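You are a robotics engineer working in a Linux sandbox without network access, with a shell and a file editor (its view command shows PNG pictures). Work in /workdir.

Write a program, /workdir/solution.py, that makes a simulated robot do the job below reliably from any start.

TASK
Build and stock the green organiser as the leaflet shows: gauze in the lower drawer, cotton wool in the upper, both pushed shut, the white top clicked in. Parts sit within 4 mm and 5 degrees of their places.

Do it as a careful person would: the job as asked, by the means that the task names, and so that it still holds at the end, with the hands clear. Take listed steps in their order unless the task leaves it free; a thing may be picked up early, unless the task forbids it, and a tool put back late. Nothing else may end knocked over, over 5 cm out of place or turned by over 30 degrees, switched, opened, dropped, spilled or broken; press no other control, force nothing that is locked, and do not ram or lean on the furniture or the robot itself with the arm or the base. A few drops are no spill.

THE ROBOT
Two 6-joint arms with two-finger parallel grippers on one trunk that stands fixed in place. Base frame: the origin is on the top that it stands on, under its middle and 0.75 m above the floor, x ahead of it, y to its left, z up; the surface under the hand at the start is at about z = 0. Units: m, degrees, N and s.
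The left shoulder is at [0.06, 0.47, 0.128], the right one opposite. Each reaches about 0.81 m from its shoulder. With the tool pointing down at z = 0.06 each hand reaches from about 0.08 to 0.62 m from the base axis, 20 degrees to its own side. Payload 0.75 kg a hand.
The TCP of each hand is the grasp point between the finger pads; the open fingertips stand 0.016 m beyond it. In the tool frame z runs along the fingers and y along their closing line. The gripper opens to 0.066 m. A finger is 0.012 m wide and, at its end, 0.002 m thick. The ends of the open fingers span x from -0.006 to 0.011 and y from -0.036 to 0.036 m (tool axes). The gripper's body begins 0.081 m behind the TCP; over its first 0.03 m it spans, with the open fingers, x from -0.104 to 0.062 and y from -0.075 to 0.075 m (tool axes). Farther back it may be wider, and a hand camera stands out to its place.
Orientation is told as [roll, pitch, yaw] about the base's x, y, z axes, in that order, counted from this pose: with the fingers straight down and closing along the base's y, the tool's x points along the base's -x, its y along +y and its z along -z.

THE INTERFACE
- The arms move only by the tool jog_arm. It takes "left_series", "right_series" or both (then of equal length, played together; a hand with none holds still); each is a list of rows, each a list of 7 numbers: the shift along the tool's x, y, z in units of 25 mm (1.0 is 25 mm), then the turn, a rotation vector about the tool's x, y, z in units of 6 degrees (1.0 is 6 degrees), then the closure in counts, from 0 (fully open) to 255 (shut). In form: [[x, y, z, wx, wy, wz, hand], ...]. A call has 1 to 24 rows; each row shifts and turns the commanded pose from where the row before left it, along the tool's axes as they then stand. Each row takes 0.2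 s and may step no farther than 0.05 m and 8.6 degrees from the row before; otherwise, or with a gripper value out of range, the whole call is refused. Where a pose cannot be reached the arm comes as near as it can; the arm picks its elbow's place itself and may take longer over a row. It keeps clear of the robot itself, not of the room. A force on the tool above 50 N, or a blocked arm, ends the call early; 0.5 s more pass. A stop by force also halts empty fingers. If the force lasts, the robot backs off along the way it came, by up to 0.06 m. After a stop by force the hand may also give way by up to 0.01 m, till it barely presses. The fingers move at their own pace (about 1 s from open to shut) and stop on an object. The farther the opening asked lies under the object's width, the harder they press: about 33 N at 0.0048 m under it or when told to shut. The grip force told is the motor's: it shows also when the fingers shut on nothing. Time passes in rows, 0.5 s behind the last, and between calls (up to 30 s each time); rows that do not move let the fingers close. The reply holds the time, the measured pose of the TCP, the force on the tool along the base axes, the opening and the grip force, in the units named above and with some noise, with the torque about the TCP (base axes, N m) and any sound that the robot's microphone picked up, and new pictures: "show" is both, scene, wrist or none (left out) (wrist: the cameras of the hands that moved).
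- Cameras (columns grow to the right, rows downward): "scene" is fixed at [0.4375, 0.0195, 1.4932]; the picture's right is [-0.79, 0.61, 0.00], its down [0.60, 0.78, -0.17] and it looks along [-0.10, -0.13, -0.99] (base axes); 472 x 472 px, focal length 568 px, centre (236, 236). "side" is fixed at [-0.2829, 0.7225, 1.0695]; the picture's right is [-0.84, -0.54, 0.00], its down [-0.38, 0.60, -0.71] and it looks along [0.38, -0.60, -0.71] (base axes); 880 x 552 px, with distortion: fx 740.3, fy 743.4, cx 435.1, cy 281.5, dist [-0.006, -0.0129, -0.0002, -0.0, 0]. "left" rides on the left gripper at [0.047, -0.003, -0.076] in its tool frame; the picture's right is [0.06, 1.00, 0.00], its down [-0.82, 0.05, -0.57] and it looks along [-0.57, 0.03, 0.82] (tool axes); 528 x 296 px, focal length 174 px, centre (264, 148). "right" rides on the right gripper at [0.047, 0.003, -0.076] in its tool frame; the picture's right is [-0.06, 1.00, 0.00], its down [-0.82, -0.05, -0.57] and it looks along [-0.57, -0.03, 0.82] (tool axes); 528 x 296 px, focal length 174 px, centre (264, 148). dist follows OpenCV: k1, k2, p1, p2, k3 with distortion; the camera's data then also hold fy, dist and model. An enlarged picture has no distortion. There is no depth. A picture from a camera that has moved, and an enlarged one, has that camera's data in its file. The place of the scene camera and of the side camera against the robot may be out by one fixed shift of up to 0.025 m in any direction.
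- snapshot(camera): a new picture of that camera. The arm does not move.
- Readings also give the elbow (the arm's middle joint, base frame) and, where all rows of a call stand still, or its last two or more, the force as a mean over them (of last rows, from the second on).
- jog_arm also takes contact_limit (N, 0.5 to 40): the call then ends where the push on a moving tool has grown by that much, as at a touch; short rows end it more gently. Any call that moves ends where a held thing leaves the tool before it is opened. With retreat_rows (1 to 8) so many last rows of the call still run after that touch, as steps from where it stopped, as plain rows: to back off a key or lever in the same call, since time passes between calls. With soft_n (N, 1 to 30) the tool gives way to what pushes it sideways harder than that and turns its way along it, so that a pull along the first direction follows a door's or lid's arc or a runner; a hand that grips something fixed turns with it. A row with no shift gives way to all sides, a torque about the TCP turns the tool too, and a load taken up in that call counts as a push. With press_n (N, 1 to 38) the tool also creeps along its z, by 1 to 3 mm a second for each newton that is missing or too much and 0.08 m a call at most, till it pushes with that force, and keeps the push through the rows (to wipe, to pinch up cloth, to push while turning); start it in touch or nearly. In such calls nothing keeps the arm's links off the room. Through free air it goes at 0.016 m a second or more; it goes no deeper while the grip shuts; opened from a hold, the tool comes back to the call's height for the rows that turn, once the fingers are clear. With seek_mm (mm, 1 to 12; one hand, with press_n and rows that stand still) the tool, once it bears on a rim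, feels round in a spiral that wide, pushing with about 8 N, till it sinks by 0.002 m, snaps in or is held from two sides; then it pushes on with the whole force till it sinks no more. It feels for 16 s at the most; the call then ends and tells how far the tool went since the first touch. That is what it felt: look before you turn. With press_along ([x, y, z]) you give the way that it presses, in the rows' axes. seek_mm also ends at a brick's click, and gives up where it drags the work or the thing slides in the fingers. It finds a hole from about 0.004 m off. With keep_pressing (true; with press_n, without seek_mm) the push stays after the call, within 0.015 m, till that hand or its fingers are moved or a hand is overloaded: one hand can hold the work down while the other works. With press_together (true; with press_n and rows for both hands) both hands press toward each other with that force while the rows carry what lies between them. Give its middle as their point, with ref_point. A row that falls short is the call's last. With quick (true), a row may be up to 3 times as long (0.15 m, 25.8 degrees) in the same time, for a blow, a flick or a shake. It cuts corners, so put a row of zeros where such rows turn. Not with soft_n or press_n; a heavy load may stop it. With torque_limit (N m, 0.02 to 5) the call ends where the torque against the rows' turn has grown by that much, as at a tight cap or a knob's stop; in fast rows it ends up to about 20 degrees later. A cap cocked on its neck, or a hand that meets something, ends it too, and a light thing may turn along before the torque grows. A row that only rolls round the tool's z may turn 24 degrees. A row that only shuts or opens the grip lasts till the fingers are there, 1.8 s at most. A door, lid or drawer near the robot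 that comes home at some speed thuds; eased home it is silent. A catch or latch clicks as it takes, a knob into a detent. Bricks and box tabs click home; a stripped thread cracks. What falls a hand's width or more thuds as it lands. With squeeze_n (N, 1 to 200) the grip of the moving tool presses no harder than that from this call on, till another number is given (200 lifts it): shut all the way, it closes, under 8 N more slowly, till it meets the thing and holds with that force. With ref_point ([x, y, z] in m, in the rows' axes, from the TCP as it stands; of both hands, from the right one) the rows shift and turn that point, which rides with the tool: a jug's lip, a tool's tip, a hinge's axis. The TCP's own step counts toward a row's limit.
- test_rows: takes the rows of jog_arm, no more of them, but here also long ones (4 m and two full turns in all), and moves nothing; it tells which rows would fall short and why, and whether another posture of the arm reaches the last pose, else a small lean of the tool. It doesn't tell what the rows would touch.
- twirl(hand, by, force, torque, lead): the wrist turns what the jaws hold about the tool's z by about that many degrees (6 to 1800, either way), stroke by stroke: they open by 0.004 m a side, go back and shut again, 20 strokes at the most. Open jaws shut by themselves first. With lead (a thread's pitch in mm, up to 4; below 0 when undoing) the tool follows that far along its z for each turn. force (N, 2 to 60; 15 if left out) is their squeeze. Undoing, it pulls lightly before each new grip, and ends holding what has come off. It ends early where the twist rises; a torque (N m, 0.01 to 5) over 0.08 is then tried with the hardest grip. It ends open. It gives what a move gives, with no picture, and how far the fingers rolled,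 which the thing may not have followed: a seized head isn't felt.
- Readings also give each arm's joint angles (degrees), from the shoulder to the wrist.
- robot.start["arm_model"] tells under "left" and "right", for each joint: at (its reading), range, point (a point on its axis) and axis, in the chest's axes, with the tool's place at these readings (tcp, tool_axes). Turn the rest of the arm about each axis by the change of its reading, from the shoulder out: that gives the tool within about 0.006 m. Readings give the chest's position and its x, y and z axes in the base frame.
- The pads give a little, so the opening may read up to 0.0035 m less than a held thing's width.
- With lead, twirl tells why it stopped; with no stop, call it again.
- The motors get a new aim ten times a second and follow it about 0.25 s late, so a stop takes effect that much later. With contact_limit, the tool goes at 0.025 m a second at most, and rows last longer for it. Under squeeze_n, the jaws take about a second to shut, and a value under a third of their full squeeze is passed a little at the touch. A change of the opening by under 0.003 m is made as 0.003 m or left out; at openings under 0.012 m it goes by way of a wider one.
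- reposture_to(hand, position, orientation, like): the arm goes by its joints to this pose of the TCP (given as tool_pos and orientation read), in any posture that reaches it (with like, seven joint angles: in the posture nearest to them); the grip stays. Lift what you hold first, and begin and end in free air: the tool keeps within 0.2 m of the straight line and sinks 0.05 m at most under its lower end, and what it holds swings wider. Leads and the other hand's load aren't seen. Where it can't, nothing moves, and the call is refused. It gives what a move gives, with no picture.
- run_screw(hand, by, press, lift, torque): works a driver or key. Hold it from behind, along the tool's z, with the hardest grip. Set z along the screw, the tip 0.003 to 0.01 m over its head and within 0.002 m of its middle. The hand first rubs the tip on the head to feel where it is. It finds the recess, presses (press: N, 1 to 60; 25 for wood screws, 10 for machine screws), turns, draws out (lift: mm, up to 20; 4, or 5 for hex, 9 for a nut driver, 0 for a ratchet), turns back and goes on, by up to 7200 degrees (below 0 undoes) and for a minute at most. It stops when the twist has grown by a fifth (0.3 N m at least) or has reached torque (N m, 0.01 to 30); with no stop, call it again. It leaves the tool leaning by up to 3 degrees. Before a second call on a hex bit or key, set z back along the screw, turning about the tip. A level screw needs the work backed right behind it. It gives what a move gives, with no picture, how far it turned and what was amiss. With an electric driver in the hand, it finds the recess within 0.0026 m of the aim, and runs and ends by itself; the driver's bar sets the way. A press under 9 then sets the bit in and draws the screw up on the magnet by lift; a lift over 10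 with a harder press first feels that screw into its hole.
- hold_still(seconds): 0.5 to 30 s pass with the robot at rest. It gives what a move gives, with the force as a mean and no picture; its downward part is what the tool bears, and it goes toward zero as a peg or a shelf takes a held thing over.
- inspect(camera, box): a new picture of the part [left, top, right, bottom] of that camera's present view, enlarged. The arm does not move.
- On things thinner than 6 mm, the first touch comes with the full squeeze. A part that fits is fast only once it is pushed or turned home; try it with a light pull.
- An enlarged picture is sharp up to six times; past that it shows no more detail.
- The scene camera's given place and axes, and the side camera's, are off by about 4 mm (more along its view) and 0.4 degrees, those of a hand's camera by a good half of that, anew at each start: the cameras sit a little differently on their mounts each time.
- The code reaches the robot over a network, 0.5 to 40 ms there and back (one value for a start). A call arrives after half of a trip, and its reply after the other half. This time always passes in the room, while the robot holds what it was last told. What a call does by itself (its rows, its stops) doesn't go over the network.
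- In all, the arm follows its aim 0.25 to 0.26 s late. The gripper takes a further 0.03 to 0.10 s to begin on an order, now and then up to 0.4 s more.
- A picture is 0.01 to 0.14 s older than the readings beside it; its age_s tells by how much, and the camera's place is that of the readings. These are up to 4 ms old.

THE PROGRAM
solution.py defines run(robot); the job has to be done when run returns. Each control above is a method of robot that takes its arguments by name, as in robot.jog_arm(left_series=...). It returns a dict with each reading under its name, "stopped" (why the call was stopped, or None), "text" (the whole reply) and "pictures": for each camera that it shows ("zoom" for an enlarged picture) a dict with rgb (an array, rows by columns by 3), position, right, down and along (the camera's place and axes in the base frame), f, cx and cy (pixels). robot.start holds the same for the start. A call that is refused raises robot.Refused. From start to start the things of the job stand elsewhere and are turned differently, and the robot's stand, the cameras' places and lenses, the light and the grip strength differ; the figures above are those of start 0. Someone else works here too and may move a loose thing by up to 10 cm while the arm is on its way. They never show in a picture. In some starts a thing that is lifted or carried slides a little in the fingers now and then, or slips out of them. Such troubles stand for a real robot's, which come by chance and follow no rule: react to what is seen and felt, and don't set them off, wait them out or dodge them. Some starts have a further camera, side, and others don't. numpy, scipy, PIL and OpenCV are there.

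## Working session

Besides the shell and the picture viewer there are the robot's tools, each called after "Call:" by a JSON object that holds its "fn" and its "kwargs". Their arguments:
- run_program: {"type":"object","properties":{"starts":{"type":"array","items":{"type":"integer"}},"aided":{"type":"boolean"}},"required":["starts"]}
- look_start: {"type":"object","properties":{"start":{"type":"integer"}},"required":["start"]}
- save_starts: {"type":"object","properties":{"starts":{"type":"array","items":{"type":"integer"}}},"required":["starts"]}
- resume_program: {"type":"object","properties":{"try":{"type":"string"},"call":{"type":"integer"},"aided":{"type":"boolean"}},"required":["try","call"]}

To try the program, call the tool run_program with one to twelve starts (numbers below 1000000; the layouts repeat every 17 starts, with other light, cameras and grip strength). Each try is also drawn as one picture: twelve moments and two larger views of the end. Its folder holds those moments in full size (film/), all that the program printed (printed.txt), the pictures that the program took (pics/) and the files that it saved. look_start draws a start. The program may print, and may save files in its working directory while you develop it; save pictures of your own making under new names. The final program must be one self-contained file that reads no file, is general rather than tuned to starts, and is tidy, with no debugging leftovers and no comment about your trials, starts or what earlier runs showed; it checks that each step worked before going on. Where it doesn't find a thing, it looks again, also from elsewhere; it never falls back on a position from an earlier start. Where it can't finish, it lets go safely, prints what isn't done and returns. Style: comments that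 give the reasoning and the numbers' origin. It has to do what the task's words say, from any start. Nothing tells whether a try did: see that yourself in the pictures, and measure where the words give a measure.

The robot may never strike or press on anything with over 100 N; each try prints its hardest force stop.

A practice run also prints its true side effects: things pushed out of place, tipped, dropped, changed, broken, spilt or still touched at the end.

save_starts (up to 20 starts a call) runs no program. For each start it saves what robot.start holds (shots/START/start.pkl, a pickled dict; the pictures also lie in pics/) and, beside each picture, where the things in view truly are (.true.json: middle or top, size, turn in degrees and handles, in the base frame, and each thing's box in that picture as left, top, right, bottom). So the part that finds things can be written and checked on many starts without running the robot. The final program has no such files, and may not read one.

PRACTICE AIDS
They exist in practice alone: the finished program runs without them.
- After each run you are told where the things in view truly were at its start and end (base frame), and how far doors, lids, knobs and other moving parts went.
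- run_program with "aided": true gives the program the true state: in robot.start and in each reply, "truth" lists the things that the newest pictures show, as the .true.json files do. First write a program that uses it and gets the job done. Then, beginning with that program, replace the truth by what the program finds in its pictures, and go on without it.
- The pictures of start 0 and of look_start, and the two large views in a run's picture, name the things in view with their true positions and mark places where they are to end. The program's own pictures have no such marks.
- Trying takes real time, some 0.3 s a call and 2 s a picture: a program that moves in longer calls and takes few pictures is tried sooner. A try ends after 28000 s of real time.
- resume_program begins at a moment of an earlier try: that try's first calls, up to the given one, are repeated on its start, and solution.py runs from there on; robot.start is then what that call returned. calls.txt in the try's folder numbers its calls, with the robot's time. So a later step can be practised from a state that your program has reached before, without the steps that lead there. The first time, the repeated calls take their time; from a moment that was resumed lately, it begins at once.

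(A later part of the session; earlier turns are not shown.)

```bash
cd /workdir && cat src/m_jobs.py
```

```text
# --------------------------------------------------------------------------------------
# Taking a thing and putting it in its place
# --------------------------------------------------------------------------------------

LIFT = shift(z=26 * MM)          # clears the boards and the rack's pegs
BACK = shift(z=-35 * MM)         # along the tool: takes the fingertips off what they held
SHUT_TIPS = box((-6 * MM, 6 * MM), (-2.4 * MM, 2.4 * MM), (TIP,))
AWKWARD = 10                     # a plan that costs more strains the arm or the grip
FINGER_POINTS = box((-0.02, 0.02), (-0.02, 0.02), (0,))


def rate(arm, costs, tools, stages, enough=40):
    """Adds to each option's cost the strain and the tightness of its row of tool poses; infinite if it won't do.
    A stage is a slice of the rows, with the hand and the obstacles that it has to clear there.
    The options are tried in the order of their promise, till enough good ones are found."""
    rated = np.full(len(costs), np.inf)
    if not len(costs):
        return rated
    q = arm.chain.joints(np.array(tools))
    promise = costs + arm.strain(q).max(1)
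    promise[np.abs(np.diff(q, axis=1)).max((1, 2)) > 60 * DEG] = np.inf
    order = np.argsort(promise)[:np.isfinite(promise).sum()]
    for first in range(0, len(order), 30):
        if np.isfinite(rated).sum() < enough:
            batch = order[first:first + 30]
            rated[batch] = promise[batch]
            for part, hand, obstacles in stages:
                if len(batch):
                    room = arm.clearance(q[batch, part].reshape(-1, 6), hand, obstacles).reshape(len(batch), -1).min(1)
                    rated[batch] += np.where(room < 0.8 * MM, np.inf, 2 * (1 - room / FREE) ** 2)
                    batch = batch[np.isfinite(rated[batch])]
    return rated


def cheapest(options, limit=np.inf):
    """The rest of the option whose first item, its cost, is least."""
    cost, *rest = min(options, key=lambda option: option[0], default=[np.inf])
    if cost >= limit:
        raise Setback("no arm can get there")
    return rest


class Job:
    """Subclasses give the grasps and the ways. A way is a row of the thing's poses in the shell:
    in free air, hovering just before it enters, at the entrance, and on to where it is let go."""

    opening, release = 28 * MM, 16 * MM   # of the fingers, to take the thing and to let it go
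    squeeze = 200                         # N; 200 is no limit
    thin = True                           # whether it is held by a thin wall
    stirred = True                        # whether it is stirred if it snags
    turns = HALF_TURNS                    # that leave the thing as it is
    slants = (30, 58)                     # of the watching camera, in degrees from straight down
    allowed = (0.6, 0.6, 1.5)             # mm along the shell's axes by which the thing may miss before it enters
    play = ((3, 2), (9, 6))               # mm and degrees by which it settles when let go: as a rule, and at worst
    tolerance = (3.5, 3.5, 3.5)           # mm by which it may seem off when it is home; the cameras err by up to 3

    def __init__(self, bench, thing):
        self.bench, self.shell, self.thing = bench, bench.shell, thing
        self.arm = self.grasp = self.way = self.watch = self.shell_corners = None
        self.cramped = False              # whether the thing lies under the shelf or nearly so
        self.failed = []                  # grasps that have been tried in vain
        self.errands = 0                  # moves that have been made to prepare this job

    # ---- planning

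    def pinches(self, edge, depth, yaw=0, cost=0.0, tilts=range(-60, 61, 10), leans=(0,)):
        """Costs and tool poses (thing's frame) with the fingertips `depth` beyond a point of its upper edge.
        A tilt keeps the pads flat on the thing; a lean does not."""
        return [(cost + (tilt / 50) ** 2 + (lean / 7) ** 2, self.thing.at(*edge) @ turn(EZ, yaw * DEG) @ turn(EX, lean * DEG)
                 @ turn(EY, tilt * DEG) @ DOWN @ flip @ shift(z=depth - TIP)) for tilt in tilts for lean in leans for flip in HALF_TURNS]

    def settled(self, grasp):
        """A thin wall turns till it lies flat between the pads."""
        closing = grasp[:3, 1]
        return pose(grasp[:3, 3], rot(np.cross(closing, closing.round())) @ grasp[:3, :3]) if self.thin else grasp

    def leading_points(self):
        """The corners of what enters first (thing's frame)."""
        low, high = self.thing.solids.low, self.thing.solids.high
        return box((low[0], high[0]), (low[1], high[1]), (0, min(high[2], 25 * MM)))

    def taking(self, arm, grasp):
        tool = self.thing.pose @ grasp
        depth = self.shell.corners[:, 2].max() - self.thing.corners[:, 2].min() if self.bench.in_shell(self.thing) else 0
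        # Under the shelf the elbow has no room to rise, so there the thing is lifted slantwise, the way the hand came.
        lift = shift(*tool[:2, 2] * BACK[2, 3] * self.cramped, max(LIFT[2, 3], depth + 10 * MM))
        return [arm.chain.eased(tool @ BACK), tool, arm.chain.eased(lift @ tool)]

    def putting(self, arm, grasp, way):
        above = shift(z=max(0, self.shell.solids.high[2] + 18 * MM - way[0][2, 3])) @ way[0]
        tools = self.shell.pose @ np.array([above, *way]) @ grasp
        return [*map(arm.chain.eased, tools[:2]), *tools[2:], arm.chain.eased(tools[-1] @ BACK)]

    def misgiving(self, grasp):
        """What speaks against a grasp as the thing lies. The pads should close along a level line, or they would
        tip it; near the shelf, the hand should come from the open side; and what has failed may fail again."""
        tool = inverse(self.bench.workplace) @ self.thing.pose @ grasp
        return 10 * tool[2, 1] ** 2 + 4 * (0.8 + tool[1, 2]) * self.cramped + sum(4 * (grasp[:3, 2] @ other[:3, 2] > 0.9) for other in self.failed)

    def open_ways(self, obstacles):
        near = [body for body in self.bench.around_shell if body in obstacles]
        return [(cost, np.array(way) @ symmetry) for cost, way in self.ways()
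                if not any(meet(body, self.thing.placed(self.shell.pose @ T)) for body in near for T in way) for symmetry in self.turns]

    def options(self, arm, grasps, ways, obstacles):
        pairs = [(cost + more, grasp, way) for cost, grasp in grasps if cost < np.inf for more, way in ways]
        costs = rate(arm, [pair[0] for pair in pairs], [self.putting(arm, self.settled(grasp), way) for _, grasp, way in pairs],
                     [(slice(None), Hand(self.release), obstacles)], 80)
        return [(cost, arm, *pair[1:]) for cost, pair in zip(costs, pairs)]

    def plan(self, limit=np.inf, ignored=()):
        """Chooses the arm, the grasp and the way. Returns the bodies that they will fill."""
        bench, thing = self.bench, self.thing
        table, *obstacles = [body for body in bench.bodies(but=thing) if body not in ignored]
        ways = self.open_ways(obstacles)
        self.cramped = apply(inverse(bench.workplace), thing.centre)[1] < 60 * MM and thing.shape in HANDLING
        costs, grasps = zip(*[(cost + self.misgiving(grasp), grasp) for cost, grasp in self.grasps()])
        options = []
        for arm in bench.arms:
            rated = rate(arm, costs, [self.taking(arm, grasp) for grasp in grasps],
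                         [(slice(2), Hand(self.opening), [table, thing, *bench.boards]),
                          (slice(3), Hand(self.opening), [body for body in obstacles if body not in bench.boards])], 150)
            options += self.options(arm, zip(rated, grasps), ways, [table, *obstacles])
        self.arm, self.grasp, self.way = cheapest(options, limit)
        postures = self.arm.chain.joints(np.array(self.taking(self.arm, self.grasp) + self.putting(self.arm, self.settled(self.grasp), self.way)))
        return self.arm.bodies(postures, Hand(self.opening)) + [thing.placed(self.shell.pose @ T) for T in self.way]

    def try_plan(self, limit=np.inf, ignored=()):
        with suppress(Setback):
            return self.plan(limit, ignored)
        return []

    def prepare(self):
        """Plans, or returns an errand that has to come first: to move what is in the way,
        to bring the thing to where both arms reach it, or to shift the shell."""
        bench, thing = self.bench, self.thing
        if self.try_plan(AWKWARD):
            return None
        others = [other for other in bench.loose if other is not thing and other.shape in HANDLING]
        needed = self.try_plan(AWKWARD, others)
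        errands = [SetAside(HANDLING[other.shape](bench, other), needed) for other in others if any(meet(other, body) for body in needed)]
        if not needed and thing.shape in HANDLING and self.open_ways(bench.fixtures + bench.boards):
            errands = [SetAside(self, [])]
        shifts = [ShiftShell(self, [] if needed else others), *(ShiftShell(errand, []) for errand in errands)]
        for errand in errands + shifts if self.errands < 3 else shifts[:1] + errands:
            if errand.try_plan():
                self.errands += 1
                return errand
        self.plan()
        return None

    # ---- taking

    def sight(self, reach):
        thing = self.thing
        view = self.bench.look(self.arm, thing.corners, 15 * MM)
        fit = locate(view, thing, doubt((4, 4, 2), (1, 1, 2), about=thing.solids.middle), reach)
        if fit.match < 0.35:
            self.bench.lose(thing)
            raise Setback(f"the {thing.name} is not where it was")
        thing.pose = fit.pose

    def take(self):
        arm, thing = self.arm, self.thing
        thing.haunts = [thing.pose]
        self.failed.append(self.grasp)
        above = [arm.chain.eased(thing.pose @ self.grasp @ shift(z=-back)) for back in (0.11, 0.085, 0.06, 0.035, 0)]
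        above = arm.chain.joints(np.array(above))
        arm.other.give_way(arm.bodies(above, Hand(), 25 * MM))
        free = arm.is_free(above, arm.obstacles(), Hand()) & (arm.strain(above) < np.inf)
        if free[:3].any():
            arm.travel(above[free.argmax()])
            arm.set_opening(FULL_OPENING)
        else:
            arm.set_opening(self.opening)
            arm.travel(above[3])
        self.sight(30)
        arm.set_opening(self.opening)
        arm.glide(self.taking(arm, self.grasp)[0], speed=0.1)
        self.sight(0)
        before, goal, lifted = self.taking(arm, self.grasp)
        arm.steer(before, FINGER_POINTS, goal[:3, :3] / (3 * MM, 1.5 * MM, 5 * MM))
        with arm.venture():
            arm.glide(goal)
            arm.steer(goal, FINGER_POINTS, goal[:3, :3] / (2 * MM, 1 * MM, 1.5 * MM))
            arm.set_opening(0, squeeze_n=self.squeeze)
            if not (EMPTY < arm.hand.opening < 4.5 * MM if self.thin else arm.hand.opening > 14 * MM):
                arm.set_opening(self.opening)
                raise Setback(f"the fingers did not shut on the {thing.name} alone")
        # The pads centre and square the thing; what the hand missed by in their plane stays.
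        miss = numbers(inverse(goal) @ arm.tool) * (1, 0, 1, 0, 1, 0)
        arm.hand.load, arm.hand.grip = thing, inverse(self.settled(self.grasp) @ small(miss))
        arm.hand.source = [lifted @ inverse(goal) @ arm.tool, arm.tool]
        arm.glide(arm.hand.source[0], speed=0.04)
        self.failed.pop()

    # ---- putting

    def tool_for(self, place):
        return self.shell.pose @ place @ inverse(self.arm.hand.grip)

    def misses(self, place, points=None):
        """By how much points of the thing (else the leading ones) miss a place, along the shell's axes."""
        points = self.leading_points() if points is None else points
        return apply(inverse(self.shell.pose) @ self.thing.pose, points) - apply(place, points)

    @property
    def gauge(self):
        return self.shell.pose[:3, :3] / self.allowed / MM

    def measure(self, shell_only=False):
        self.watch.measure(shell_only)
        if np.abs(self.shell.corners - self.shell_corners).max() > 18 * MM:
            raise Setback("the shell has moved")

    def bring_over(self):
        """Chooses the way anew for the grip as it is, and takes the thing to above it. Returns the way's postures."""
        arm, obstacles = self.arm, self.bench.bodies(but=self.thing)
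        _, grasp, self.way = cheapest(self.options(arm, [(0, inverse(arm.hand.grip))], self.open_ways(obstacles), obstacles))
        postures = arm.chain.joints(np.array(self.putting(arm, grasp, self.way)))
        arm.other.give_way(arm.bodies(postures, arm.hand, 15 * MM))
        arm.travel(postures[0])
        return postures

    def carry(self):
        postures = self.bring_over()
        self.shell_corners, self.thing.haunts = self.shell.corners, [self.shell.pose @ self.home]
        self.watch = Watch(self, self.shell.pose @ self.way[2], [postures[3], *postures], self.leading_points(), self.gauge)
        if sweep(*postures[:2]) > 10 * MM:
            self.measure(shell_only=True)
            self.arm.glide(self.arm.chain.eased(self.tool_for(self.way[0])), speed=0.1)
        self.measure()

    def steer_to(self, place, slack=1):
        self.arm.steer(self.tool_for(place), apply(self.arm.hand.grip, self.leading_points()), self.gauge / slack)

    def hover(self, place):
        """Brings the thing to a place in free air, as the cameras see it."""
        for slack in (3, 1, 1):
            if np.abs(self.misses(place)).max() > 3 * MM:
                self.steer_to(place, slack)
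                self.measure()
        self.steer_to(place)

    def advance(self, places):
        """Goes through the poses and tells whether the thing has got that far."""
        onward = unit(places[-1][:3, 3] - self.way[1][:3, 3]).round()
        stirs = [shift(2 * MM * math.cos(k * math.pi / 2), 2 * MM * math.sin(k * math.pi / 2)) @ places[-1] for k in range(7)]
        for path in (places, [*stirs, places[-1]])[:1 + self.stirred]:
            self.arm.glide(*map(self.tool_for, path), speed=0.02, in_air=False)
            self.measure()
            misses = self.misses(places[-1])
            if np.abs(misses - np.outer((misses @ onward).clip(0), onward)).max() < 3.5 * MM:
                return True
        return False

    def enter(self, *steps):
        for _ in range(4):
            self.hover(self.way[1])
            before = self.arm.tool
            with self.arm.venture():
                if all(self.advance(places) for places in steps):
                    return
            self.arm.glide(before, speed=0.03, in_air=False)
            self.measure()
        raise Setback(f"the {self.thing.name} does not go in")

    def leave(self, place):
        arm = self.arm
        arm.glide(self.tool_for(place), speed=0.04, in_air=False)
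        arm.hand.load = None
        arm.set_opening(self.release)
        arm.glide(arm.chain.eased(arm.tool @ BACK), in_air=False)

    def reach_for(self, point, stroke, lean):
        """Brings shut fingertips before a point (mm) of the thing, to push it by a stroke (shell's frame).
        The fingers had best point along `lean`. Returns the tool's pose at the touch."""
        bench, thing, axes = self.bench, self.thing, self.shell.pose[:3, :3]
        along, options = unit(axes @ stroke), []

        def tools(hand):
            touch = pose((thing.pose @ thing.at(*point))[:3, 3]) @ hand
            return [LIFT @ pose(-15 * MM * along) @ touch, pose(-8 * MM * along) @ touch, touch, pose(axes @ stroke) @ touch]

        costs, hands = [], []
        for tilt, bearing, spin in itertools.product(range(4, 61, 8), range(0, 360, 20), range(0, 360, 45)):
            hand = turn(EZ, bearing * DEG) @ turn(EX, tilt * DEG) @ DOWN @ turn(EZ, spin * DEG)
            tips, aslant = apply(hand, SHUT_TIPS), math.acos(hand[:3, 2] @ unit(axes @ lean))
            if aslant < 45 * DEG and hand[:3, 2] @ along > 0.4:
                costs.append((aslant / (35 * DEG)) ** 2)
                hands.append(pose(-tips[tips @ along > (tips @ along).max() - 1 * MM].mean(0)) @ hand)
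        stages = [(slice(4), Hand(0), bench.bodies(but=thing)), (slice(2), Hand(0), [thing])]
        for arm in bench.arms:
            options += zip(rate(arm, costs, [tools(hand) for hand in hands], stages), itertools.repeat(arm), hands)
        self.arm, hand = arm, _ = cheapest(options)
        postures = arm.chain.joints(np.array(tools(hand)))
        arm.other.give_way(arm.bodies(postures, Hand(0), 10 * MM))
        arm.set_opening(0, squeeze_n=200)
        arm.travel(postures[0])
        self.shell_corners = self.shell.corners
        self.watch = Watch(self, self.shell.pose @ self.home, [postures[2], *postures], thing.solids.bounds, np.eye(3))
        self.measure()
        _, before, touch, _ = tools(hand)
        arm.glide(before)
        arm.steer(before, [TIP * EZ], np.eye(3) / (2 * MM))
        return touch

    # ---- the whole

    def offset(self):
        """How far the thing's corners lie from home at most, along each of the shell's axes (mm)."""
        return min((np.abs(self.misses(self.home @ T, self.thing.solids.bounds)).max(0) for T in self.turns), key=norm) / MM

    def is_home(self):
        return (self.offset() < self.tolerance).all()

    def needs_push(self):
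        return False

    def do(self):
        bench, in_doubt, setbacks = self.bench, True, []
        for _ in range(20):
            try:
                if in_doubt:
                    roll_call(bench)
                in_doubt = False
                if self.thing in bench.lost or self.shell in bench.lost:
                    break
                if bench.holds(self.thing):
                    self.put()
                elif self.is_home():
                    return
                elif self.needs_push():
                    self.push()
                elif errand := self.prepare():
                    errand.do()
                else:
                    self.take()
            except Setback as setback:
                print(f"{self.thing.name}: {setback}")
                in_doubt = True
                setbacks.append(str(setback))
                if setbacks.count(str(setback)) > 3:
                    break
        raise Setback(f"the {self.thing.name} could not be {'found' if self.thing in bench.lost else 'put in its place'}")
```

```bash
cd /workdir && cat src/n_parts.py src/z_main.py
```

```text
# --------------------------------------------------------------------------------------
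# How each kind of part is handled
# --------------------------------------------------------------------------------------

class DividerJob(Job):
    play = (((0.8, 2, 3), (2, 1, 1)), ((0, 6, 9), (6, 1, 4)))   # lengthwise the walls leave it no room

    def __init__(self, bench, thing, divider):
        super().__init__(bench, thing)
        self.divider = divider
        self.home = self.place(FLOOR)
        # Beside its grooves, it would stand over 5 mm off.
        self.allowed, self.tolerance = ((0.6, 1.2, 1.2), (6, 3.5, 3.5)) if divider.grooves else ((1.2, 0.5, 1.2), (3.5, 6, 3.5))

    def grasps(self):
        # The fingers are some 22 mm wide where they cross the edge, and must keep off the grooves.
        spots = {0: (-8, 0, 8), 1: (-34, -22, 22, 34), 2: (-46, 0, 46)}[len(self.divider.grooves)]
        return [grasp for x in spots for depth, cost in ((20 * MM, 0), (14 * MM, 0.4))
                for grasp in self.pinches((x, 0, self.divider.height), depth, 0, cost + abs(x) / 80, range(-48, 49, 6), (-8, -4, 0, 4, 8))]

    def place(self, z, toward_wall=0.0):
        x, y, yaw = self.divider.seat
        return self.shell.at(*((x, y) + np.array(self.divider.wall) * toward_wall), z) @ turn(EZ, yaw * DEG)

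    def ways(self):
        edge, place = self.divider.edge, self.place
        return [(0, [place(RIM + 18 if any(self.divider.wall) else edge + 30, -8), place(edge + 4, -2.5), place(edge + 2.5, 1),
                     place(edge - 7, 0.8), place(self.divider.mouth - 10), place(FLOOR)])]

    def put(self):
        self.carry()
        way = self.way
        self.enter(*([way[2:4], way[4:5]] if self.divider.grooves else [way[2:5]]))
        self.leave(way[5])
        self.measure()


class DrawerJob(Job):
    opening, release = 32 * MM, 22 * MM
    stirred = False                       # it would only push the shell away
    turns = (np.eye(4),)
    slants = (45, 72)
    allowed = (0.6, 1.5, 0.8)
    play = (((0.6, 3, 0.7), (1, 0.3, 0.5)), ((0, 25, 0), 0))   # in its slot it can only slide
    tolerance = (6, 3, 6)

    def __init__(self, bench, thing, sill=FLOOR):
        super().__init__(bench, thing)
        self.sill = sill
        self.home = self.place(2 * DRAWER_Y, 0)

    def grasps(self):
        return [grasp for side in (-1, 1) for y in (-50, -35, -20, -5)
                for grasp in self.pinches((side * (DRAWER_X - 0.95), y, DRAWER_Z), 24 * MM, 90, abs(y) / 100, leans=(-12, -6, 0, 6, 12))]

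    def leading_points(self):
        return box((-DRAWER_X, DRAWER_X), (DRAWER_Y - 30, DRAWER_Y), (0, DRAWER_Z)) * MM * self.thing.scale

    def place(self, depth, rise):
        """The drawer with its back end `depth` inside the shell."""
        return self.shell.at(BAY_X, -76 - DRAWER_Y + depth, self.sill + rise)

    def ways(self):
        # The slot is only 3 to 4 mm higher than the drawer. Coming in on a downward slope, it slips
        # in even if it first meets the slot's lintel. The upper one stays up only with its middle well in.
        rise, depths = (0, (50, 70, 90)) if self.sill == FLOOR else (0.7, (90, 100))
        return [((100 - depth) / 200, [self.place(-14, 26), self.place(-3.5, rise + 4.2), self.place(7, 0.5),
                                       self.place(11, 0), self.place(depth, 0)]) for depth in depths]

    def put(self):
        self.carry()
        self.enter(self.way[2:4])
        self.leave(self.way[4])
        self.measure()

    def needs_push(self):
        """Is its back end in the slot?"""
        return (np.abs(self.misses(self.home).mean(0)) < np.array([12, 2 * DRAWER_Y - 10, 12]) * MM * self.thing.scale).all()

    def push(self):
        def rest():
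            return -self.misses(self.home)[:, 1].mean()

        touch = self.reach_for((0, -DRAWER_Y - 12, 21), EY * max(rest(), MM), EY - EZ)
        along = self.shell.pose[:3, 1]
        # The arm is soft and the shell light: 4 mm more press it shut and shift the shell by next to nothing.
        shut = pose(along * (rest() + 4 * MM)) @ touch
        self.arm.glide(shut, speed=0.03, in_air=False)
        self.thing.pose = self.shell.pose @ self.home
        self.arm.glide(pose(-20 * MM * along) @ shut, LIFT @ pose(-30 * MM * along) @ shut, in_air=False)
        self.measure()


class StockJob(Job):
    opening, thin = FULL_OPENING, False
    squeeze = 5                           # cartons and soft things are marked from about 7 N on
    slants = (15, 50)
    allowed = (1.0, 2.0, 2.5)
    tolerance = (24, 40, 16)              # anywhere on the drawer's floor

    def __init__(self, bench, thing, sill=FLOOR):
        super().__init__(bench, thing)
        self.release = 2 * thing.solids.high[0] + 5 * MM
        self.home = self.shell.at(BAY_X, -1.3, sill + 1.8)

    def grasps(self):
        height = self.thing.shape.high[2] / MM
        return [grasp for y in range(-30, 31, 10) for part, cost in ((0.42, 0), (0.56, 2))
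                for grasp in self.pinches((0, y, part * height), 0, 90, cost + abs(y) / 20, leans=(-12, -6, 0, 6, 12))]

    def ways(self):
        return [((z - 60) / 8, [self.shell.at(BAY_X, -1.3, height) for height in (RIM + 18, RIM + 4, RIM - 10, z)]) for z in range(60, 84, 3)]

    def measure(self, shell_only=False):
        # It is the fingers that must fit between the ledges. The thing has room to spare, and loses its shape in the grip.
        super().measure(self.bench.holds(self.thing))

    def put(self):
        self.carry()
        self.hover(self.way[1])
        self.leave(self.way[-1])
        self.arm.set_opening(FULL_OPENING)
        self.thing.pose = self.shell.pose @ self.home
        self.measure()


class BottleJob(Job):
    opening, release, thin = 54 * MM, 46 * MM, False
    turns = [turn(EZ, angle * DEG) for angle in range(0, 360, 30)]
    allowed = (0.8, 0.8, 2.0)
    play = (((3, 3, 0.7), 0.4), ((9, 9, 0), (3, 3, 0)))   # it stands on the floor

    def __init__(self, bench, thing):
        super().__init__(bench, thing)
        self.home = self.shell.at((TRAY_X + PLATE + TRAY_RIGHT) / 2, BACK_ROW, FLOOR)

    def grasps(self):
        """By the cap; a lying bottle also by its body, though only to stand it up."""
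        if self.thing.pose[2, 2] > 0.7:
            return [grasp for yaw in range(0, 180, 30) for grasp in self.pinches((0, 0, 102), 9 * MM, yaw, 0, range(-75, 76, 15))]
        up = math.atan2(self.thing.pose[2, 1], self.thing.pose[2, 0]) / DEG
        return [(cost / 4, grasp) for aside in (-20, -10, 0, 10, 20) for z in (12, 35, 60)
                for cost, grasp in self.pinches((0, 0, z), 7 * MM, up + aside, abs(z - 45) / 10, range(30, 151, 6), range(-24, 25, 12))]

    def leading_points(self):
        return np.outer((0, self.thing.solids.high[2]), EZ)

    def ways(self):
        return [(0, [self.shell.at(z=z) @ self.home for z in (RIM + 18, 72, 48, 11, 1.5)])]

    def put(self):
        self.carry()
        self.enter(self.way[2:4])
        self.hover(self.way[3])
        self.leave(self.way[4])
        self.thing.pose = self.shell.pose @ shift(*self.misses(self.home).mean(0)[:2]) @ self.home
        self.measure()

    def is_home(self):
        """Nothing holds it in its place, so part of the 4 mm is left for the cameras' error."""
        foot, cap = self.misses(self.home) / MM
        return norm(foot[:2] + cap[:2]) / 2 < 2.4 and norm(cap - foot) < 8 and abs(foot[2]) < 5


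class TopJob(Job):
    opening = 20 * MM
    slants = (40, 65)
    tolerance = (5, 5, 4)

    def __init__(self, bench, thing):
        super().__init__(bench, thing)
        self.home, self.presses = self.shell.at(BAY_X, 0, LEDGE), 0

    def grasps(self):
        """By the rib or by a wall. A tilted fingertip dips in with its corner, so it need not go as deep."""
        spots = [(x, 0, 0) for x in (-22, 0, 22)]
        spots += [(side * (TOP_X - 1.25), y, 90) for side in (-1, 1) for y in (-54, -46, -22, 22, 46, 54)]
        spots += [(x, side * (TOP_Y - 1.25), 0) for side in (-1, 1) for x in (-22, 0, 22)]
        return [grasp for x, y, yaw in spots for depth, tilts in ((10, range(-42, 43, 7)), (4, (-60, -56, -52, -47, 47, 52, 56, 60)))
                for grasp in self.pinches((x, y, TOP_Z), depth * MM * self.thing.scale, yaw, math.hypot(x, y) / 50, tilts, range(-18, 19, 6))]

    def ways(self):
        return [(0, [self.shell.at(BAY_X, 0, z) for z in (RIM + 18, RIM + 3.5, RIM - 5)])]

    def put(self):
        self.presses, self.bench.sounds = 0, ""
        self.carry()
        self.enter(self.way[2:])
        self.leave(self.way[2])
        self.measure()

    @property
    def clicked(self):
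        return self.presses > 0 and "snap" in self.bench.sounds

    def is_home(self):
        """It sinks too little to be seen when it clicks. If no click is heard, two rounds of pressing are all that can be done."""
        return (self.clicked or self.presses > 1) and super().is_home()

    def needs_push(self):
        return self.clicked or (self.offset() < (5, 5, 8)).all() and self.presses < 3

    def push(self):
        touch = self.reach_for((0, 20 * (-1) ** self.presses, 3), -5 * MM * EZ, -EZ)
        arm = self.arm
        self.presses += 1
        with arm.venture():
            arm.glide(shift(z=-3 * MM) @ touch, speed=0.02, in_air=False)
            for newtons in (14, 24, 34, 42):   # a push fit takes up to 28 N, and the joints' friction some more
                if not self.clicked:
                    arm.press(-newtons * EZ)
        if not self.clicked:
            print("top: no click was heard")
        arm.glide(shift(z=45 * MM) @ touch, in_air=False)
        self.measure()


class Errand(Job):
    """A move that only prepares a job."""

    turns, done = (np.eye(4),), False

    def prepare(self):
        self.plan()

    def is_home(self):
        return self.done


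class SetAside(Errand):
    """Puts a job's thing down on the table between the arms, out of the needed space."""

    def __init__(self, job, needed):
        super().__init__(job.bench, job.thing)
        self.grasps, self.opening, self.release, self.squeeze = job.grasps, job.opening, job.opening, job.squeeze
        self.thin, self.needed = job.thin, needed

    def ways(self):
        bench, thing = self.bench, self.thing
        keep_off = bench.bodies(but=thing)[1:] + self.needed
        spots = sorted(itertools.product(np.arange(0.06, 0.3, 0.02), np.arange(-0.3, 0.1, 0.02)), key=lambda xy: math.dist(xy, (0.18, -0.05)))
        ways = []
        for cost, rest in enumerate(RESTS[thing.shape]):
            places = (level(x, y, bench.table, bench.random.uniform(-math.pi, math.pi)) @ scaled(rest, thing.scale)
                      for x, y in spots for _ in range(3))
            free = (T for T in places if not any(meet(thing.placed(T), body, 30 * MM) for body in keep_off))
            ways += [(4 * cost, inverse(self.shell.pose) @ [LIFT @ T, T]) for T in itertools.islice(free, 24)]
        return ways

    def put(self):
        self.bring_over()
        self.arm.glide(self.arm.chain.eased(self.tool_for(self.way[0])), speed=0.1)
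        self.leave(self.way[1])
        self.done = True


class ShiftShell(Errand):
    """Drags the shell by a wall, so that a job can be planned once the ignored things are gone."""

    opening = 20 * MM

    def __init__(self, job, ignored):
        super().__init__(job.bench, job.shell)
        self.job, self.ignored, self.start = job, ignored, None

    def grasps(self):
        """By the front wall or else by a tall one, away from the grooves."""
        spots = [(-6, -INSIDE_Y - 1.3, FRONT, 0), (TRAY_X, -INSIDE_Y - 1.3, FRONT, 0), (TRAY_LEFT - 1.25, -2, RIM, 90), (8, INSIDE_Y + 1.3, RIM, 0)]
        return [grasp for x, y, z, yaw in spots for grasp in self.pinches((x, y, z), (7 if yaw else 18) * MM, yaw, (abs(x) + z) / 40)]

    def taking(self, arm, grasp):
        tool = self.shell.pose @ grasp
        return [arm.chain.eased(tool @ BACK), tool, tool]

    def putting(self, arm, grasp, way):
        return self.taking(arm, way[0] @ grasp)

    def is_clear(self, goal):
        """Does the shell get there without nearing anything that is close to it?"""
        path = np.array([between(self.shell.pose, goal, part) for part in np.linspace(0, 1, 9)])
        gaps = (body.solids.gaps(self.shell.solids, inverse(body.pose) @ path, 5 * MM) for body in self.bench.around_shell)
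        return all(gap.min() > min(gap[0], 5 * MM) - 1 * MM for gap in gaps)

    def helps(self, goal):
        here = self.shell.pose
        self.bench.move_shell(goal)
        planned = self.job.try_plan(AWKWARD - 2, self.ignored)   # it will not end just there
        self.bench.move_shell(here)
        return bool(planned)

    @cached_property
    def goals(self):
        """A few places that help, as near as can be to where the shell stood at first."""
        for radius in (0, 25, 40, 70, 100):
            goals = [pose(step * MM) @ self.bench.shell_origin for step in ring(radius, 0, 12 if radius else 1)]
            goals = [goal for goal in goals if gap(goal, self.shell.pose)[0] > 12 * MM and self.is_clear(goal) and self.helps(goal)]
            if goals:
                return goals
        return []

    def ways(self):
        self.start = self.shell.pose
        return [(20 * np.mean([gap(goal, other)[0] for other in self.goals]), [inverse(self.start) @ goal]) for goal in self.goals]

    def open_ways(self, obstacles):
        return self.ways()

    def put(self):
        bench, shell = self.bench, self.shell
        self.leave(self.way[0])
        shell.pose = self.start
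        bench.move_shell(self.start @ self.way[0])
        shell.haunts, self.done = [shell.pose], True
        bench.lose(shell)
        roll_call(bench)


HANDLING = {DRAWER: DrawerJob, GAUZE: StockJob, COTTON: StockJob, BOTTLE: BottleJob, TOP: TopJob}


# --------------------------------------------------------------------------------------
# The whole job
# --------------------------------------------------------------------------------------

def list_jobs(bench):
    """Finds all parts and returns the leaflet's steps, in its order."""
    shell = bench.shell
    kit = (("dividers' board", RACK), ("drawer", DRAWER), ("drawer", DRAWER), ("gauze", GAUZE), ("cotton wool", COTTON),
           ("top", TOP), ("bottle", BOTTLE))
    rack, *drawers, gauze, cotton, top, bottle = bench.lost = [Thing(name, shape, pose(), shell.scale) for name, shape in kit]
    roll_call(bench)
    if bench.lost:
        raise Setback("not found: " + ", ".join(thing.name for thing in bench.lost))
    # The drawers are alike. The one that stands nearer to the slots goes first, so that it is out of the way.
    lower, upper = sorted(drawers, key=lambda drawer: norm(drawer.centre - (shell.pose @ shell.at(BAY_X, -160))[:3, 3]))
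    lower.name, upper.name = "lower drawer", "upper drawer"
    return [*(DividerJob(bench, thing, divider) for thing, divider in zip(unpack(bench, rack), DIVIDERS)),
            DrawerJob(bench, lower), StockJob(bench, gauze), DrawerJob(bench, upper, RAIL), StockJob(bench, cotton, RAIL),
            BottleJob(bench, bottle), TopJob(bench, top)]


def let_go(arm):
    """Takes a held thing back to where it was picked up. With no way there, it is lowered onto what is under it."""
    lifted, gripped = arm.hand.source
    try:
        arm.travel(arm.chain.joints(lifted))
    except Setback:
        gripped = shift(z=gripped[2, 3] - arm.tool[2, 3]) @ arm.tool
    down = arm.line(arm.tool, gripped, 2 * MM)
    free = (arm.strain(down) < np.inf) & (arm.clearance(down, arm.hand, arm.bench.fixtures[1:] + arm.bench.things) > 0)
    if free[0]:
        arm.glide(arm.chain.tool(down[free.cumprod().sum() - 1]), speed=0.03)
    arm.hand.load = None
    arm.set_opening(arm.hand.opening + 14 * MM)
    arm.glide(arm.chain.eased(arm.tool @ BACK))


def run(robot):
    bench, jobs = Bench(robot), []
    try:
        get_bearings(bench)
        jobs = list_jobs(bench)
        while jobs:
            jobs[0].do()
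            jobs.pop(0)
        print("The organiser is built and stocked.")
    except (Setback, robot.Refused) as setback:
        print(f"Stopped, {setback}. Not done: {', '.join(job.thing.name for job in jobs) or 'all steps'}.")
    with suppress(Setback, robot.Refused):
        for arm in bench.arms:
            if arm.hand.load:
                let_go(arm)
        clear_view(bench)
```

```bash
cd /workdir && cat dev_tail.py && cat src/h_bench.py
```

```text
# ======================= development only =======================
import os, pickle, time, traceback
np.set_printoptions(precision=2, suppress=True, linewidth=200)
U6 = np.array([1e3, 1e3, 1e3, 1 / DEG, 1 / DEG, 1 / DEG])
START = int(os.getcwd().split('start')[-1]) if 'start' in os.getcwd() else 0
G_BOTTLE, G_MM, NOISE = eval(os.environ.get('P', '.02,.2,.2'))
T0 = time.time(); COUNT = [0, 0]; BENCH = []
def say(*a):
    print(f'[{time.time()-T0:4.0f}s c{COUNT[0]}]', *a, flush=True)
def true_things(word, s=None):
    return [t for t in TRUTH[(START if s is None else s) % 17]['things'] if word in t['name']]
def true_shell(s=None):
    t = true_things('shell', s)[0]
    return level(*t['centre'][:2], t['foot_top_z'][0], t['yaw'] * DEG), t['size'][0] / .24
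def overlay(name, view, items, S=1.5):
    im = (255 * (np.clip(view.rgb[:, :, ::-1], 0, 255) / 255) ** .7).astype('u1'); im = cv2.resize(im, None, fx=S, fy=S, interpolation=cv2.INTER_CUBIC)
    for k, (thing, T) in enumerate(items):
        for p in view.without(thing).edges(thing.shape, T, thing.scale)[1]:
            cv2.circle(im, tuple(np.round(((p + .5) * S - .5) * 8).astype(int)), 5, [(0, 0, 255), (255, 0, 255), (0, 200, 255)][k % 3], -1, cv2.LINE_AA, 3)
    cv2.imwrite(name + '.jpg', im, [1, 85])
def packed(view):
    return view.but(rgb=cv2.imencode('.png', view.rgb.astype('u1'))[1], smooth=None,
                    screens=[(getattr(b, 'name', ''), b.solids.corner_sets, b.pose, b.berth) for b in view.screens]).__dict__
_locate = locate
def locate(view, thing, covariance, *a, **k):
    t = time.time(); fit = _locate(view, thing, covariance, *a, **k); COUNT[1] += 1
    say(f'fit {COUNT[1]:03d} {thing.name}{"*" if a and a[0] else ""}: match {fit.match:.2f} sup {fit.support:.0f} ev {fit.evidence:.0f} d', numbers(inverse(thing.pose) @ fit.pose) * U6, 'sd', np.sqrt(np.diag(fit.covariance))[:6] * U6, f'{time.time()-t:.1f}s')
    pickle.dump(([packed(view.without(thing))], thing.name, thing.pose, thing.scale, covariance, a, k, fit.pose), open(f'f{COUNT[1]:03d}.pkl', 'wb'))
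    return fit
_triangulate = triangulate
def triangulate(views, thing, covariance, *a):
    global locate
    t = time.time(); l, locate = locate, _locate
    try: fit, part = _triangulate(views, thing, covariance, *a)
    finally: locate = l
    COUNT[1] += 1
    say(f'fit {COUNT[1]:03d} {thing.name}{"*" if a else ""}: {part.start or 0}-{part.stop} match {fit.match:.2f} sup {fit.support:.0f} ev {fit.evidence:.0f} d', fit.drift[:6] * U6, 'sd', np.sqrt(np.diag(fit.covariance))[:6] * U6, f'{time.time()-t:.1f}s')
    pickle.dump(([packed(v.without(thing)) for v in views], thing.name, thing.pose, thing.scale, covariance, a, {}, fit.pose), open(f'f{COUNT[1]:03d}.pkl', 'wb'))
    return fit, part
LATEST = {}
class Counting:
    def __init__(s, robot): s.robot = robot; s.start = robot.start; s.Refused = robot.Refused; s.log = open('replies.txt', 'w')
    def __getattr__(s, n):
        def f(**k):
            r = getattr(s.robot, n)(**k); COUNT[0] += 1
            if n != 'inspect':
                s.last = r; s.log.write(f'--- {COUNT[0]} {n} {[(a, b if "series" not in a else len(b)) for a, b in k.items()]}\n{r["text"]}\n'); s.log.flush()
            if r.get('stopped'): say('STOPPED', r['stopped'])
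            for name in {t['name'] for t in r.get('truth') or []}: LATEST[name] = [dict(t, call=COUNT[0]) for t in r['truth'] if t['name'] == name]
            for line in r['text'].split('\n'):
                if any(w in line.lower() for w in ('sound', 'hear', 'click', 'thud')): say('SOUND', line, [(a, b) for a, b in r.items() if 'hear' in a or 'sound' in a])
            return r
        return f
WORDS = {SHELL: 'shell', DRAWER: 'green drawer', GAUZE: 'gauze', COTTON: 'folded', BOTTLE: 'spirit', TOP: 'organiser top', **{d.shape: d.name.replace('left', 'low').replace('right', 'low') for d in DIVIDERS}}
def true_in_shell(bench, thing):
    """centre and yaw in the shell: believed minus true"""
    c = [t for n, ts in LATEST.items() if WORDS[thing.shape] in n for t in ts if t['call'] > COUNT[0] - 2]; s = LATEST.get('green organiser shell')
    if not c or not s: return ''
    t = min(c, key=lambda t: norm(t['centre'] - thing.centre)); s = s[0]; W = level(*s['centre'][:2], s['foot_top_z'][0], s['yaw'] * DEG)
    rel = inverse(bench.shell.pose) @ thing.pose
    return f"ERR {(apply(rel, thing.solids.middle) - apply(inverse(W), t['centre'])) * 1e3} yaw {wrap(yaw_of(rel) / DEG - t['yaw'] + s['yaw'], 90):.1f} tilt {t['tilt']} z {t['foot_top_z']} shell {s['centre']} {s['yaw']}"
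MOVES = []
_follow = Arm.follow
def follow(self, postures, *a, **k):
    q0, d0 = self.joints, self.droop.copy()
    try: return _follow(self, postures, *a, **k)
    finally: MOVES.append(dict(call=COUNT[0], arm=self.name, q0=q0, path=np.array(postures), q1=self.joints, aim=self.chain.joints(self.command) + self.offsets, droop=d0, offsets=self.offsets.copy(), force=self.bench.robot.last[self.name + '_ft_force']))
Arm.follow = follow
def truth_room(bench, berth):
    R, L = map(np.array, (TRUTH[START % 17]['room'], TRUTH[START % 17]['leaflet'])); bench.furnish(R, Thing('leaflet', LEAFLET, L, 1., berth))
def true_pose(t, shape, sc):
    T = level(*t['centre'], t['yaw'] * DEG)
    if t['tilt'] > 60: T = level(*t['centre'], -80 * DEG) @ turn(EY, math.pi / 2)
    return T @ pose(-shape.middle * sc)
def truth_things(bench):
    W, sc = true_shell(); bench.shell.resize(W, sc); bench.table = W[2, 3]; bench.things = [bench.shell]; bench.shell_origin = W; truth_room(bench, .005)
    for a in bench.arms: a.berth = 0.
    out = {}
    for name, word, k, shape in (('drawer', 'green drawer', 0, DRAWER), ('drawer2', 'green drawer', 1, DRAWER), ('gauze', 'gauze', 0, GAUZE), ('cotton', 'folded', 0, COTTON), ('bottle', 'spirit', 0, BOTTLE), ('top', 'organiser top', 0, TOP)):
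        out[name] = Thing(name, shape, true_pose(true_things(word)[k], shape, sc), sc)
    t = true_things('low long')[0]
    rack = Thing('rack', RACK, level(*t['centre'][:2], W[2, 3], t['yaw'] * DEG) @ shift(y=59 * MM * sc), sc)
    bench.things += [rack, *out.values()]; bench.unseen = []
    bench.lenses['scene'].camera = pickle.load(open('/workdir/cams.pkl', 'rb'))[START]
    out.update({t.name: t for t in unpack(bench, rack)})
    return out
def truth_jobs(bench):
    T = truth_things(bench); D = sorted([T['drawer'], T['drawer2']], key=lambda t: norm(t.centre - apply(bench.shell.pose, (-.07, -.16, 0))))
    return [DividerJob(bench, T[d.name], d) for d in DIVIDERS] + [DrawerJob(bench, D[0]), StockJob(bench, T['gauze']), DrawerJob(bench, D[1], RAIL), StockJob(bench, T['cotton'], RAIL), BottleJob(bench, T['bottle']), TopJob(bench, T['top'])]
def _after(name, show):
    f = globals()[name]
    def g(*a, **k):
        t = time.time(); r = f(*a, **k); say(name, show(r, *a), f'{time.time()-t:.1f}s'); return r
    globals()[name] = g
def start_error(thing):
    c = true_things(WORDS.get(thing.shape, '?'))
    return (min((thing.centre - t['centre'] for t in c), key=norm) * 1e3).round() if c else ''
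_after('adjust', lambda r, b, S: r.round(1).tolist())
_after('clear_view', lambda r, b: [a.tool[:3, 3] for a in b.arms])
_after('get_bearings', lambda r, b: f"shell err {numbers(inverse(true_shell()[0]) @ b.shell.pose) * U6} {b.shell.scale:.3f}/{true_shell()[1]:.3f} room {(numbers(inverse(np.array(TRUTH[START % 17]['room'])) @ b.fixtures[-1].pose) * U6)[[0, 1, 5]]} {[(a.offsets / DEG).round(1) for a in b.arms]}")
_after('examine', lambda r, b, thing, T: f'{thing.name} {r} at {thing.placed(T).centre * 100} err {start_error(thing) if r else ""}')
_after('roll_call', lambda r, b, *a: [t.name for t in b.lost])
_after('unpack', lambda r, b, rack: [np.ptp(x.solids.corners, axis=0) for x in b.boards])
def _wrap(cls, name, show):
    f = getattr(cls, name)
    def g(self, *a, **k):
        t = time.time(); r = f(self, *a, **k); say(name, show(self, r), f'{time.time()-t:.1f}s'); return r
    setattr(cls, name, g)
_wrap(Job, 'plan', lambda s, r: f'{type(s).__name__} {s.thing.name} {s.arm.name} cost {COST} at {s.grasp[:3, 3] * 1e3} z {s.grasp[:3, 2]} x {s.grasp[:3, 0]} end {s.way[-1][:3, 3] * 1e3 / s.thing.scale}')
_wrap(Job, 'take', lambda s, r: ('width', s.bench.robot.last[s.arm.name + '_gripper_width'], s.bench.robot.last[s.arm.name + '_grip_force']))
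_wrap(Watch, 'measure', lambda s, r: f"{numbers(inverse(s.bench.shell.pose) @ s.thing.pose) * U6 / np.repeat([s.thing.scale, 1], 3)} cam {numbers(inverse(s.site) @ s.error @ s.site) * U6} {true_in_shell(s.bench, s.thing)}")
_wrap(Job, 'do', lambda s, r: f'DONE {type(s).__name__} {s.thing.name} {s.offset() if hasattr(s, "home") else ""}')
_wrap(Job, 'reach_for', lambda s, r: f'{s.arm.name} cost {COST} z {r[:3, 2]} width {s.bench.robot.last[s.arm.name + "_gripper_width"]}')
_wrap(Watch, '__init__', lambda s, r: apply(inverse(s.bench.shell.pose), (s.arm.other.tool @ s.arm.other.mount)[:3, 3]) * 1e3)
_run = run
def main(robot): _run(robot)
def run(robot):
    try: main(Counting(robot))
    except Exception as e: say('CRASH', repr(e)[:300], [(x.name, x.lineno) for x in traceback.extract_tb(e.__traceback__)[-12:]])
    pickle.dump(MOVES, open('moves.pkl', 'wb')); say('end'); print('\n' * 3000)
_rate = rate
def rate(arm, costs, tools, stages, *a):
    r = _rate(arm, costs, tools, stages, *a)
    if len(r) and os.environ.get('WHY'):
        q = arm.chain.joints(np.array(tools)); st = arm.strain(q); total = costs + st.max(1)
        say('rate:', arm.name, 'reach per pose', np.isfinite(st).sum(0), 'all', np.isfinite(total).sum(), 'of', len(total), 'good', np.isfinite(r).sum(), 'best', r.min())
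        for i in np.argsort(total)[:np.isfinite(total).sum()][::max(1, np.isfinite(total).sum() // 4)] if r.min() == np.inf else [r.argmin()]:
            out = []
            for part, hand, obstacles in stages:
                c = [arm.clearance(q[i, part], hand, [b]) for b in obstacles]; k = int(np.argmin([x.min() for x in c])); b = obstacles[k]
                out.append((getattr(b, 'name', 'fix%d' % (arm.bench.fixtures.index(b) if b in arm.bench.fixtures else -1)), (c[k] * 1e3).round().tolist()))
            say('   z', tools[i][1][:3, 2], out)
    return r
_cheapest = cheapest
def cheapest(options, *a):
    options = list(options); COST[:] = [round(float(min([o[0] for o in options], default=np.inf)), 2)]; return _cheapest(options, *a)
COST = []

SHAPES = dict(shell=SHELL, rack=RACK, drawer=DRAWER, gauze=GAUZE, cotton=COTTON, bottle=BOTTLE, top=TOP, **{d.name: d.shape for d in DIVIDERS})
def save_state(bench):
    key = {v: k for k, v in SHAPES.items()}
    pickle.dump(dict(start=START, table=bench.table, room=bench.fixtures[-1].pose, leaflet=bench.fixtures[2].pose, berth=bench.fixtures[-1].berth, boards=[(b.solids.corner_sets, b.pose, b.berth) for b in bench.boards],
        things=[(t.name, key[t.shape], t.pose, t.scale, t.berth, 0) for t in bench.things], scene=bench.lenses['scene'].camera,
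        arms=[dict(offsets=a.offsets, mount=a.mount, read_tool=a.read_tool, command=a.command, droop=a.droop, closure=a.closure, berth=a.berth,
                   hand=(a.hand.opening, a.hand.load and bench.things.index(a.hand.load), a.hand.grip)) for a in bench.arms]), open(f's{COUNT[0]:03d}.pkl', 'wb'))
def load_state(bench, f):
    s = pickle.load(open(f, 'rb')); bench.table = s['table']; bench.furnish(s['room'], Thing('leaflet', LEAFLET, s['leaflet'], 1., s['berth'])); bench.unseen = []; bench.lenses['scene'].camera = s['scene']
    bench.boards = [Body(Solids(c), T, b) for c, T, b in s['boards']]
    bench.things = [Thing(n, SHAPES[k], T, sc, b) for n, k, T, sc, b, _ in s['things']]; bench.shell = next(t for t in bench.things if t.shape is SHELL); bench.shell_origin = bench.shell.pose
    for a, d in zip(bench.arms, s['arms']):
        a.__dict__.update(d); o, l, g = d['hand']; a.hand = Hand(o, l and bench.things[l], g)
def _saving(cls, name):
    f = getattr(cls, name)
    def g(self, *a, **k): save_state(self.bench); return f(self, *a, **k)
    setattr(cls, name, g)
for _n in ('plan', 'bring_over', 'reach_for'): _saving(Job, _n)


# --------------------------------------------------------------------------------------
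# The robot, its cameras and what it knows of the bench
# --------------------------------------------------------------------------------------

class Bench:
    def __init__(self, robot):
        self.robot = robot
        self.random = np.random.default_rng(0)
        self.arms = [Arm(self, "left"), Arm(self, "right")]
        self.lenses = {name: View(robot.start["pictures"][name]) for name in ("scene", "left", "right")}
        self.things, self.fixtures, self.boards = [], [], []
        self.unseen = [Body(ANYWHERE, pose())]   # space in which things may stand that are not yet found
        self.lost = []            # the things whose place is not known
        self.sounds = ""          # what the microphone has picked up
        self.shell, self.table, self.workplace = Thing("shell", SHELL, pose(), 1.08), 0.0, pose()
        self.shell_origin = None  # its pose when it was first found

    @property
    def loose(self):
        return [thing for thing in self.things if not self.in_shell(thing)]

    @property
    def around_shell(self):
        return self.fixtures[1:] + self.boards + self.loose

    def in_shell(self, thing):
        """Is it the shell, or does it sit in the shell and go wherever that goes?"""
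        points = apply(inverse(self.shell.pose) @ thing.pose, thing.solids.wire)
        return not self.holds(thing) and (np.abs(points[:, :2]) < self.shell.solids.high[:2] - 10 * MM).all(1).any()

    def holds(self, thing):
        return any(arm.hand.load is thing for arm in self.arms)

    def free_arm(self, point):
        return min(self.arms, key=lambda arm: (bool(arm.hand.load), norm(arm.chain.shoulder - point)))

    def lose(self, thing):
        if thing in self.things and not self.holds(thing):
            self.things.remove(thing)
            self.lost.append(thing)

    def move_shell(self, T):
        motion = T @ inverse(self.shell.pose)
        for thing in list(filter(self.in_shell, self.things + self.lost)):
            thing.pose = motion @ thing.pose

    def call(self, control, **arguments):
        reply = getattr(self.robot, control)(**arguments)
        self.sounds += str(reply.get("heard", ""))
        for arm in self.arms:
            arm.take_readings(reply)
        return reply

    def furnish(self, workplace, leaflet):
        self.workplace = workplace
        self.fixtures = [Body(TABLE, shift(z=self.table)), Body(MAST, pose(), 5 * MM), leaflet]
        self.fixtures += [Body(PEDESTAL, pose(arm.chain.shoulder)) for arm in self.arms]
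        self.fixtures += [Body(solids, workplace, leaflet.berth) for solids in FURNITURE]

    def bodies(self, but=None):
        return [body for body in self.fixtures + self.boards + self.unseen + self.things if body is not but]

    def screens(self, eye=None):
        """What may hide things from an arm's camera, or else from the scene camera."""
        arms = [arm.bodies(berth=3 * MM) for arm in self.arms if arm is not eye]
        own = [Body(fingers(round(eye.hand.opening / MM)), eye.tool, 1 * MM + eye.berth / 5)] if eye else []
        return self.things + [Body(body.solids, body.pose) for body in self.fixtures[1:]] + sum(arms, own)

    def look(self, eye, points=None, margin=0.0):
        """A view from an arm's camera or the scene camera, enlarged to show the points with a margin."""
        name = eye.name if eye else "scene"
        lens = self.lenses[name].but(camera=eye.tool @ eye.mount) if eye else self.lenses[name]
        low, high = np.zeros(2), lens.size
        if points is not None:
            spread = np.concatenate([points + margin * way for way in np.vstack([np.eye(3), -np.eye(3)])])
            pixels = lens.pixels(spread).clip(0, lens.size)
            span = lens.size * max(1 / 6, *(np.ptp(pixels, axis=0) / lens.size))   # sharp up to six times
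            low = ((pixels.min(0) + pixels.max(0) - span) / 2).clip(0, lens.size - span)
            high = low + span
        picture = self.robot.inspect(camera=name, box=[round(float(v)) for v in (*low, *high)])["pictures"]["zoom"]
        if eye:
            eye.read_tool = given_camera(picture) @ inverse(eye.given_mount)   # finer than the readings
        return View(picture, eye.tool @ eye.mount if eye else lens.camera, self.screens(eye))


def adjust(bench, sightings):
    """Finds the joints' offsets, the cameras' mounts and the shell's pose and size that explain all
    sightings of the shell, each given as (arm, joint readings, camera, fit). Returns their misfits."""
    shell = bench.shell

    def unpack(x):
        return (shell.pose @ level(*x[:4]), shell.scale * (1 + x[4]),
                {arm: (v[:6], arm.given_mount @ small(v[6:])) for arm, v in zip(bench.arms, x[5:].reshape(2, 12))})

    # Beyond the fit's own doubt, the arms' bending is left unexplained, most of it up and down.
    weights = [inverse(np.linalg.cholesky((fit.covariance + doubt((0.5, 0.5, 1.2), 0.12))[:6, :6])) for *_, fit in sightings]
    spread = np.r_[0.05, 0.05, 0.05, 0.2, 0.03, np.tile(np.repeat([2 * DEG, 2 * DEG, 3 * MM, 0.4 * DEG], 3), 2)]

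    def residuals(x):
        T, scale, arms = unpack(x)
        rows = []
        for (arm, readings, camera, fit), weight in zip(sightings, weights):
            offsets, mount = arms[arm]
            seen = scaled(inverse(camera) @ fit.pose, scale / fit.scale)   # one picture cannot tell size from distance
            rows.append(weight @ numbers(inverse(arm.chain.tool(readings + offsets) @ mount @ seen) @ T))
        return np.concatenate(rows + [x / spread])

    result = least_squares(residuals, np.zeros(len(spread)), x_scale=spread, loss="soft_l1", f_scale=3.0)
    T, scale, arms = unpack(result.x)
    shell.resize(T, scale)
    bench.table = T[2, 3]
    for arm, (offsets, mount) in arms.items():
        arm.offsets, arm.mount = offsets, mount
    return np.abs(result.fun[:6 * len(sightings)]).reshape(-1, 6).max(1)


def calibrate(bench):
    """Each arm looks at the shell from postures that differ as much as they can."""
    shell, sightings = bench.shell, []
    for arm in bench.arms:
        postures = arm.viewpoints(shell.centre, (0.2, 0.32), (0, 42), 1500)
        postures = postures[arm.is_free(postures, bench.bodies())]
        chosen = sorted(postures, key=lambda q: sweep(q, arm.joints))[:1]
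        while len(chosen) < min(7, len(postures)):
            chosen.append(max(postures, key=lambda q: min(norm((q - c) / postures.std(0)) for c in chosen)))
        arm.other.give_way(arm.bodies([arm.joints, *chosen], berth=6 * MM))
        while chosen:
            chosen.sort(key=lambda q: -sweep(q, arm.joints))
            with suppress(Setback):
                arm.travel(chosen.pop())
                known = sum(sighting[0] is arm for sighting in sightings)
                view = bench.look(arm, shell.corners, 10 * MM if known > 1 else 40 * MM)
                fit = locate(view, shell, doubt(20, 5), 60, shell.yawed(5, 5), (0.92, 0.96, 1, 1.04, 1.08))
                if fit.match > 0.45:
                    sightings.append((arm, arm.joints - arm.offsets, view.camera, fit))
                    adjust(bench, sightings)
    if sightings:
        sightings = list(itertools.compress(sightings, adjust(bench, sightings) < 8))
    if any(sum(sighting[0] is arm for sighting in sightings) < 5 for arm in bench.arms):
        raise Setback("too few views of the shell agree")
    adjust(bench, sightings)
    for arm in bench.arms:
        arm.berth = 0.0
```

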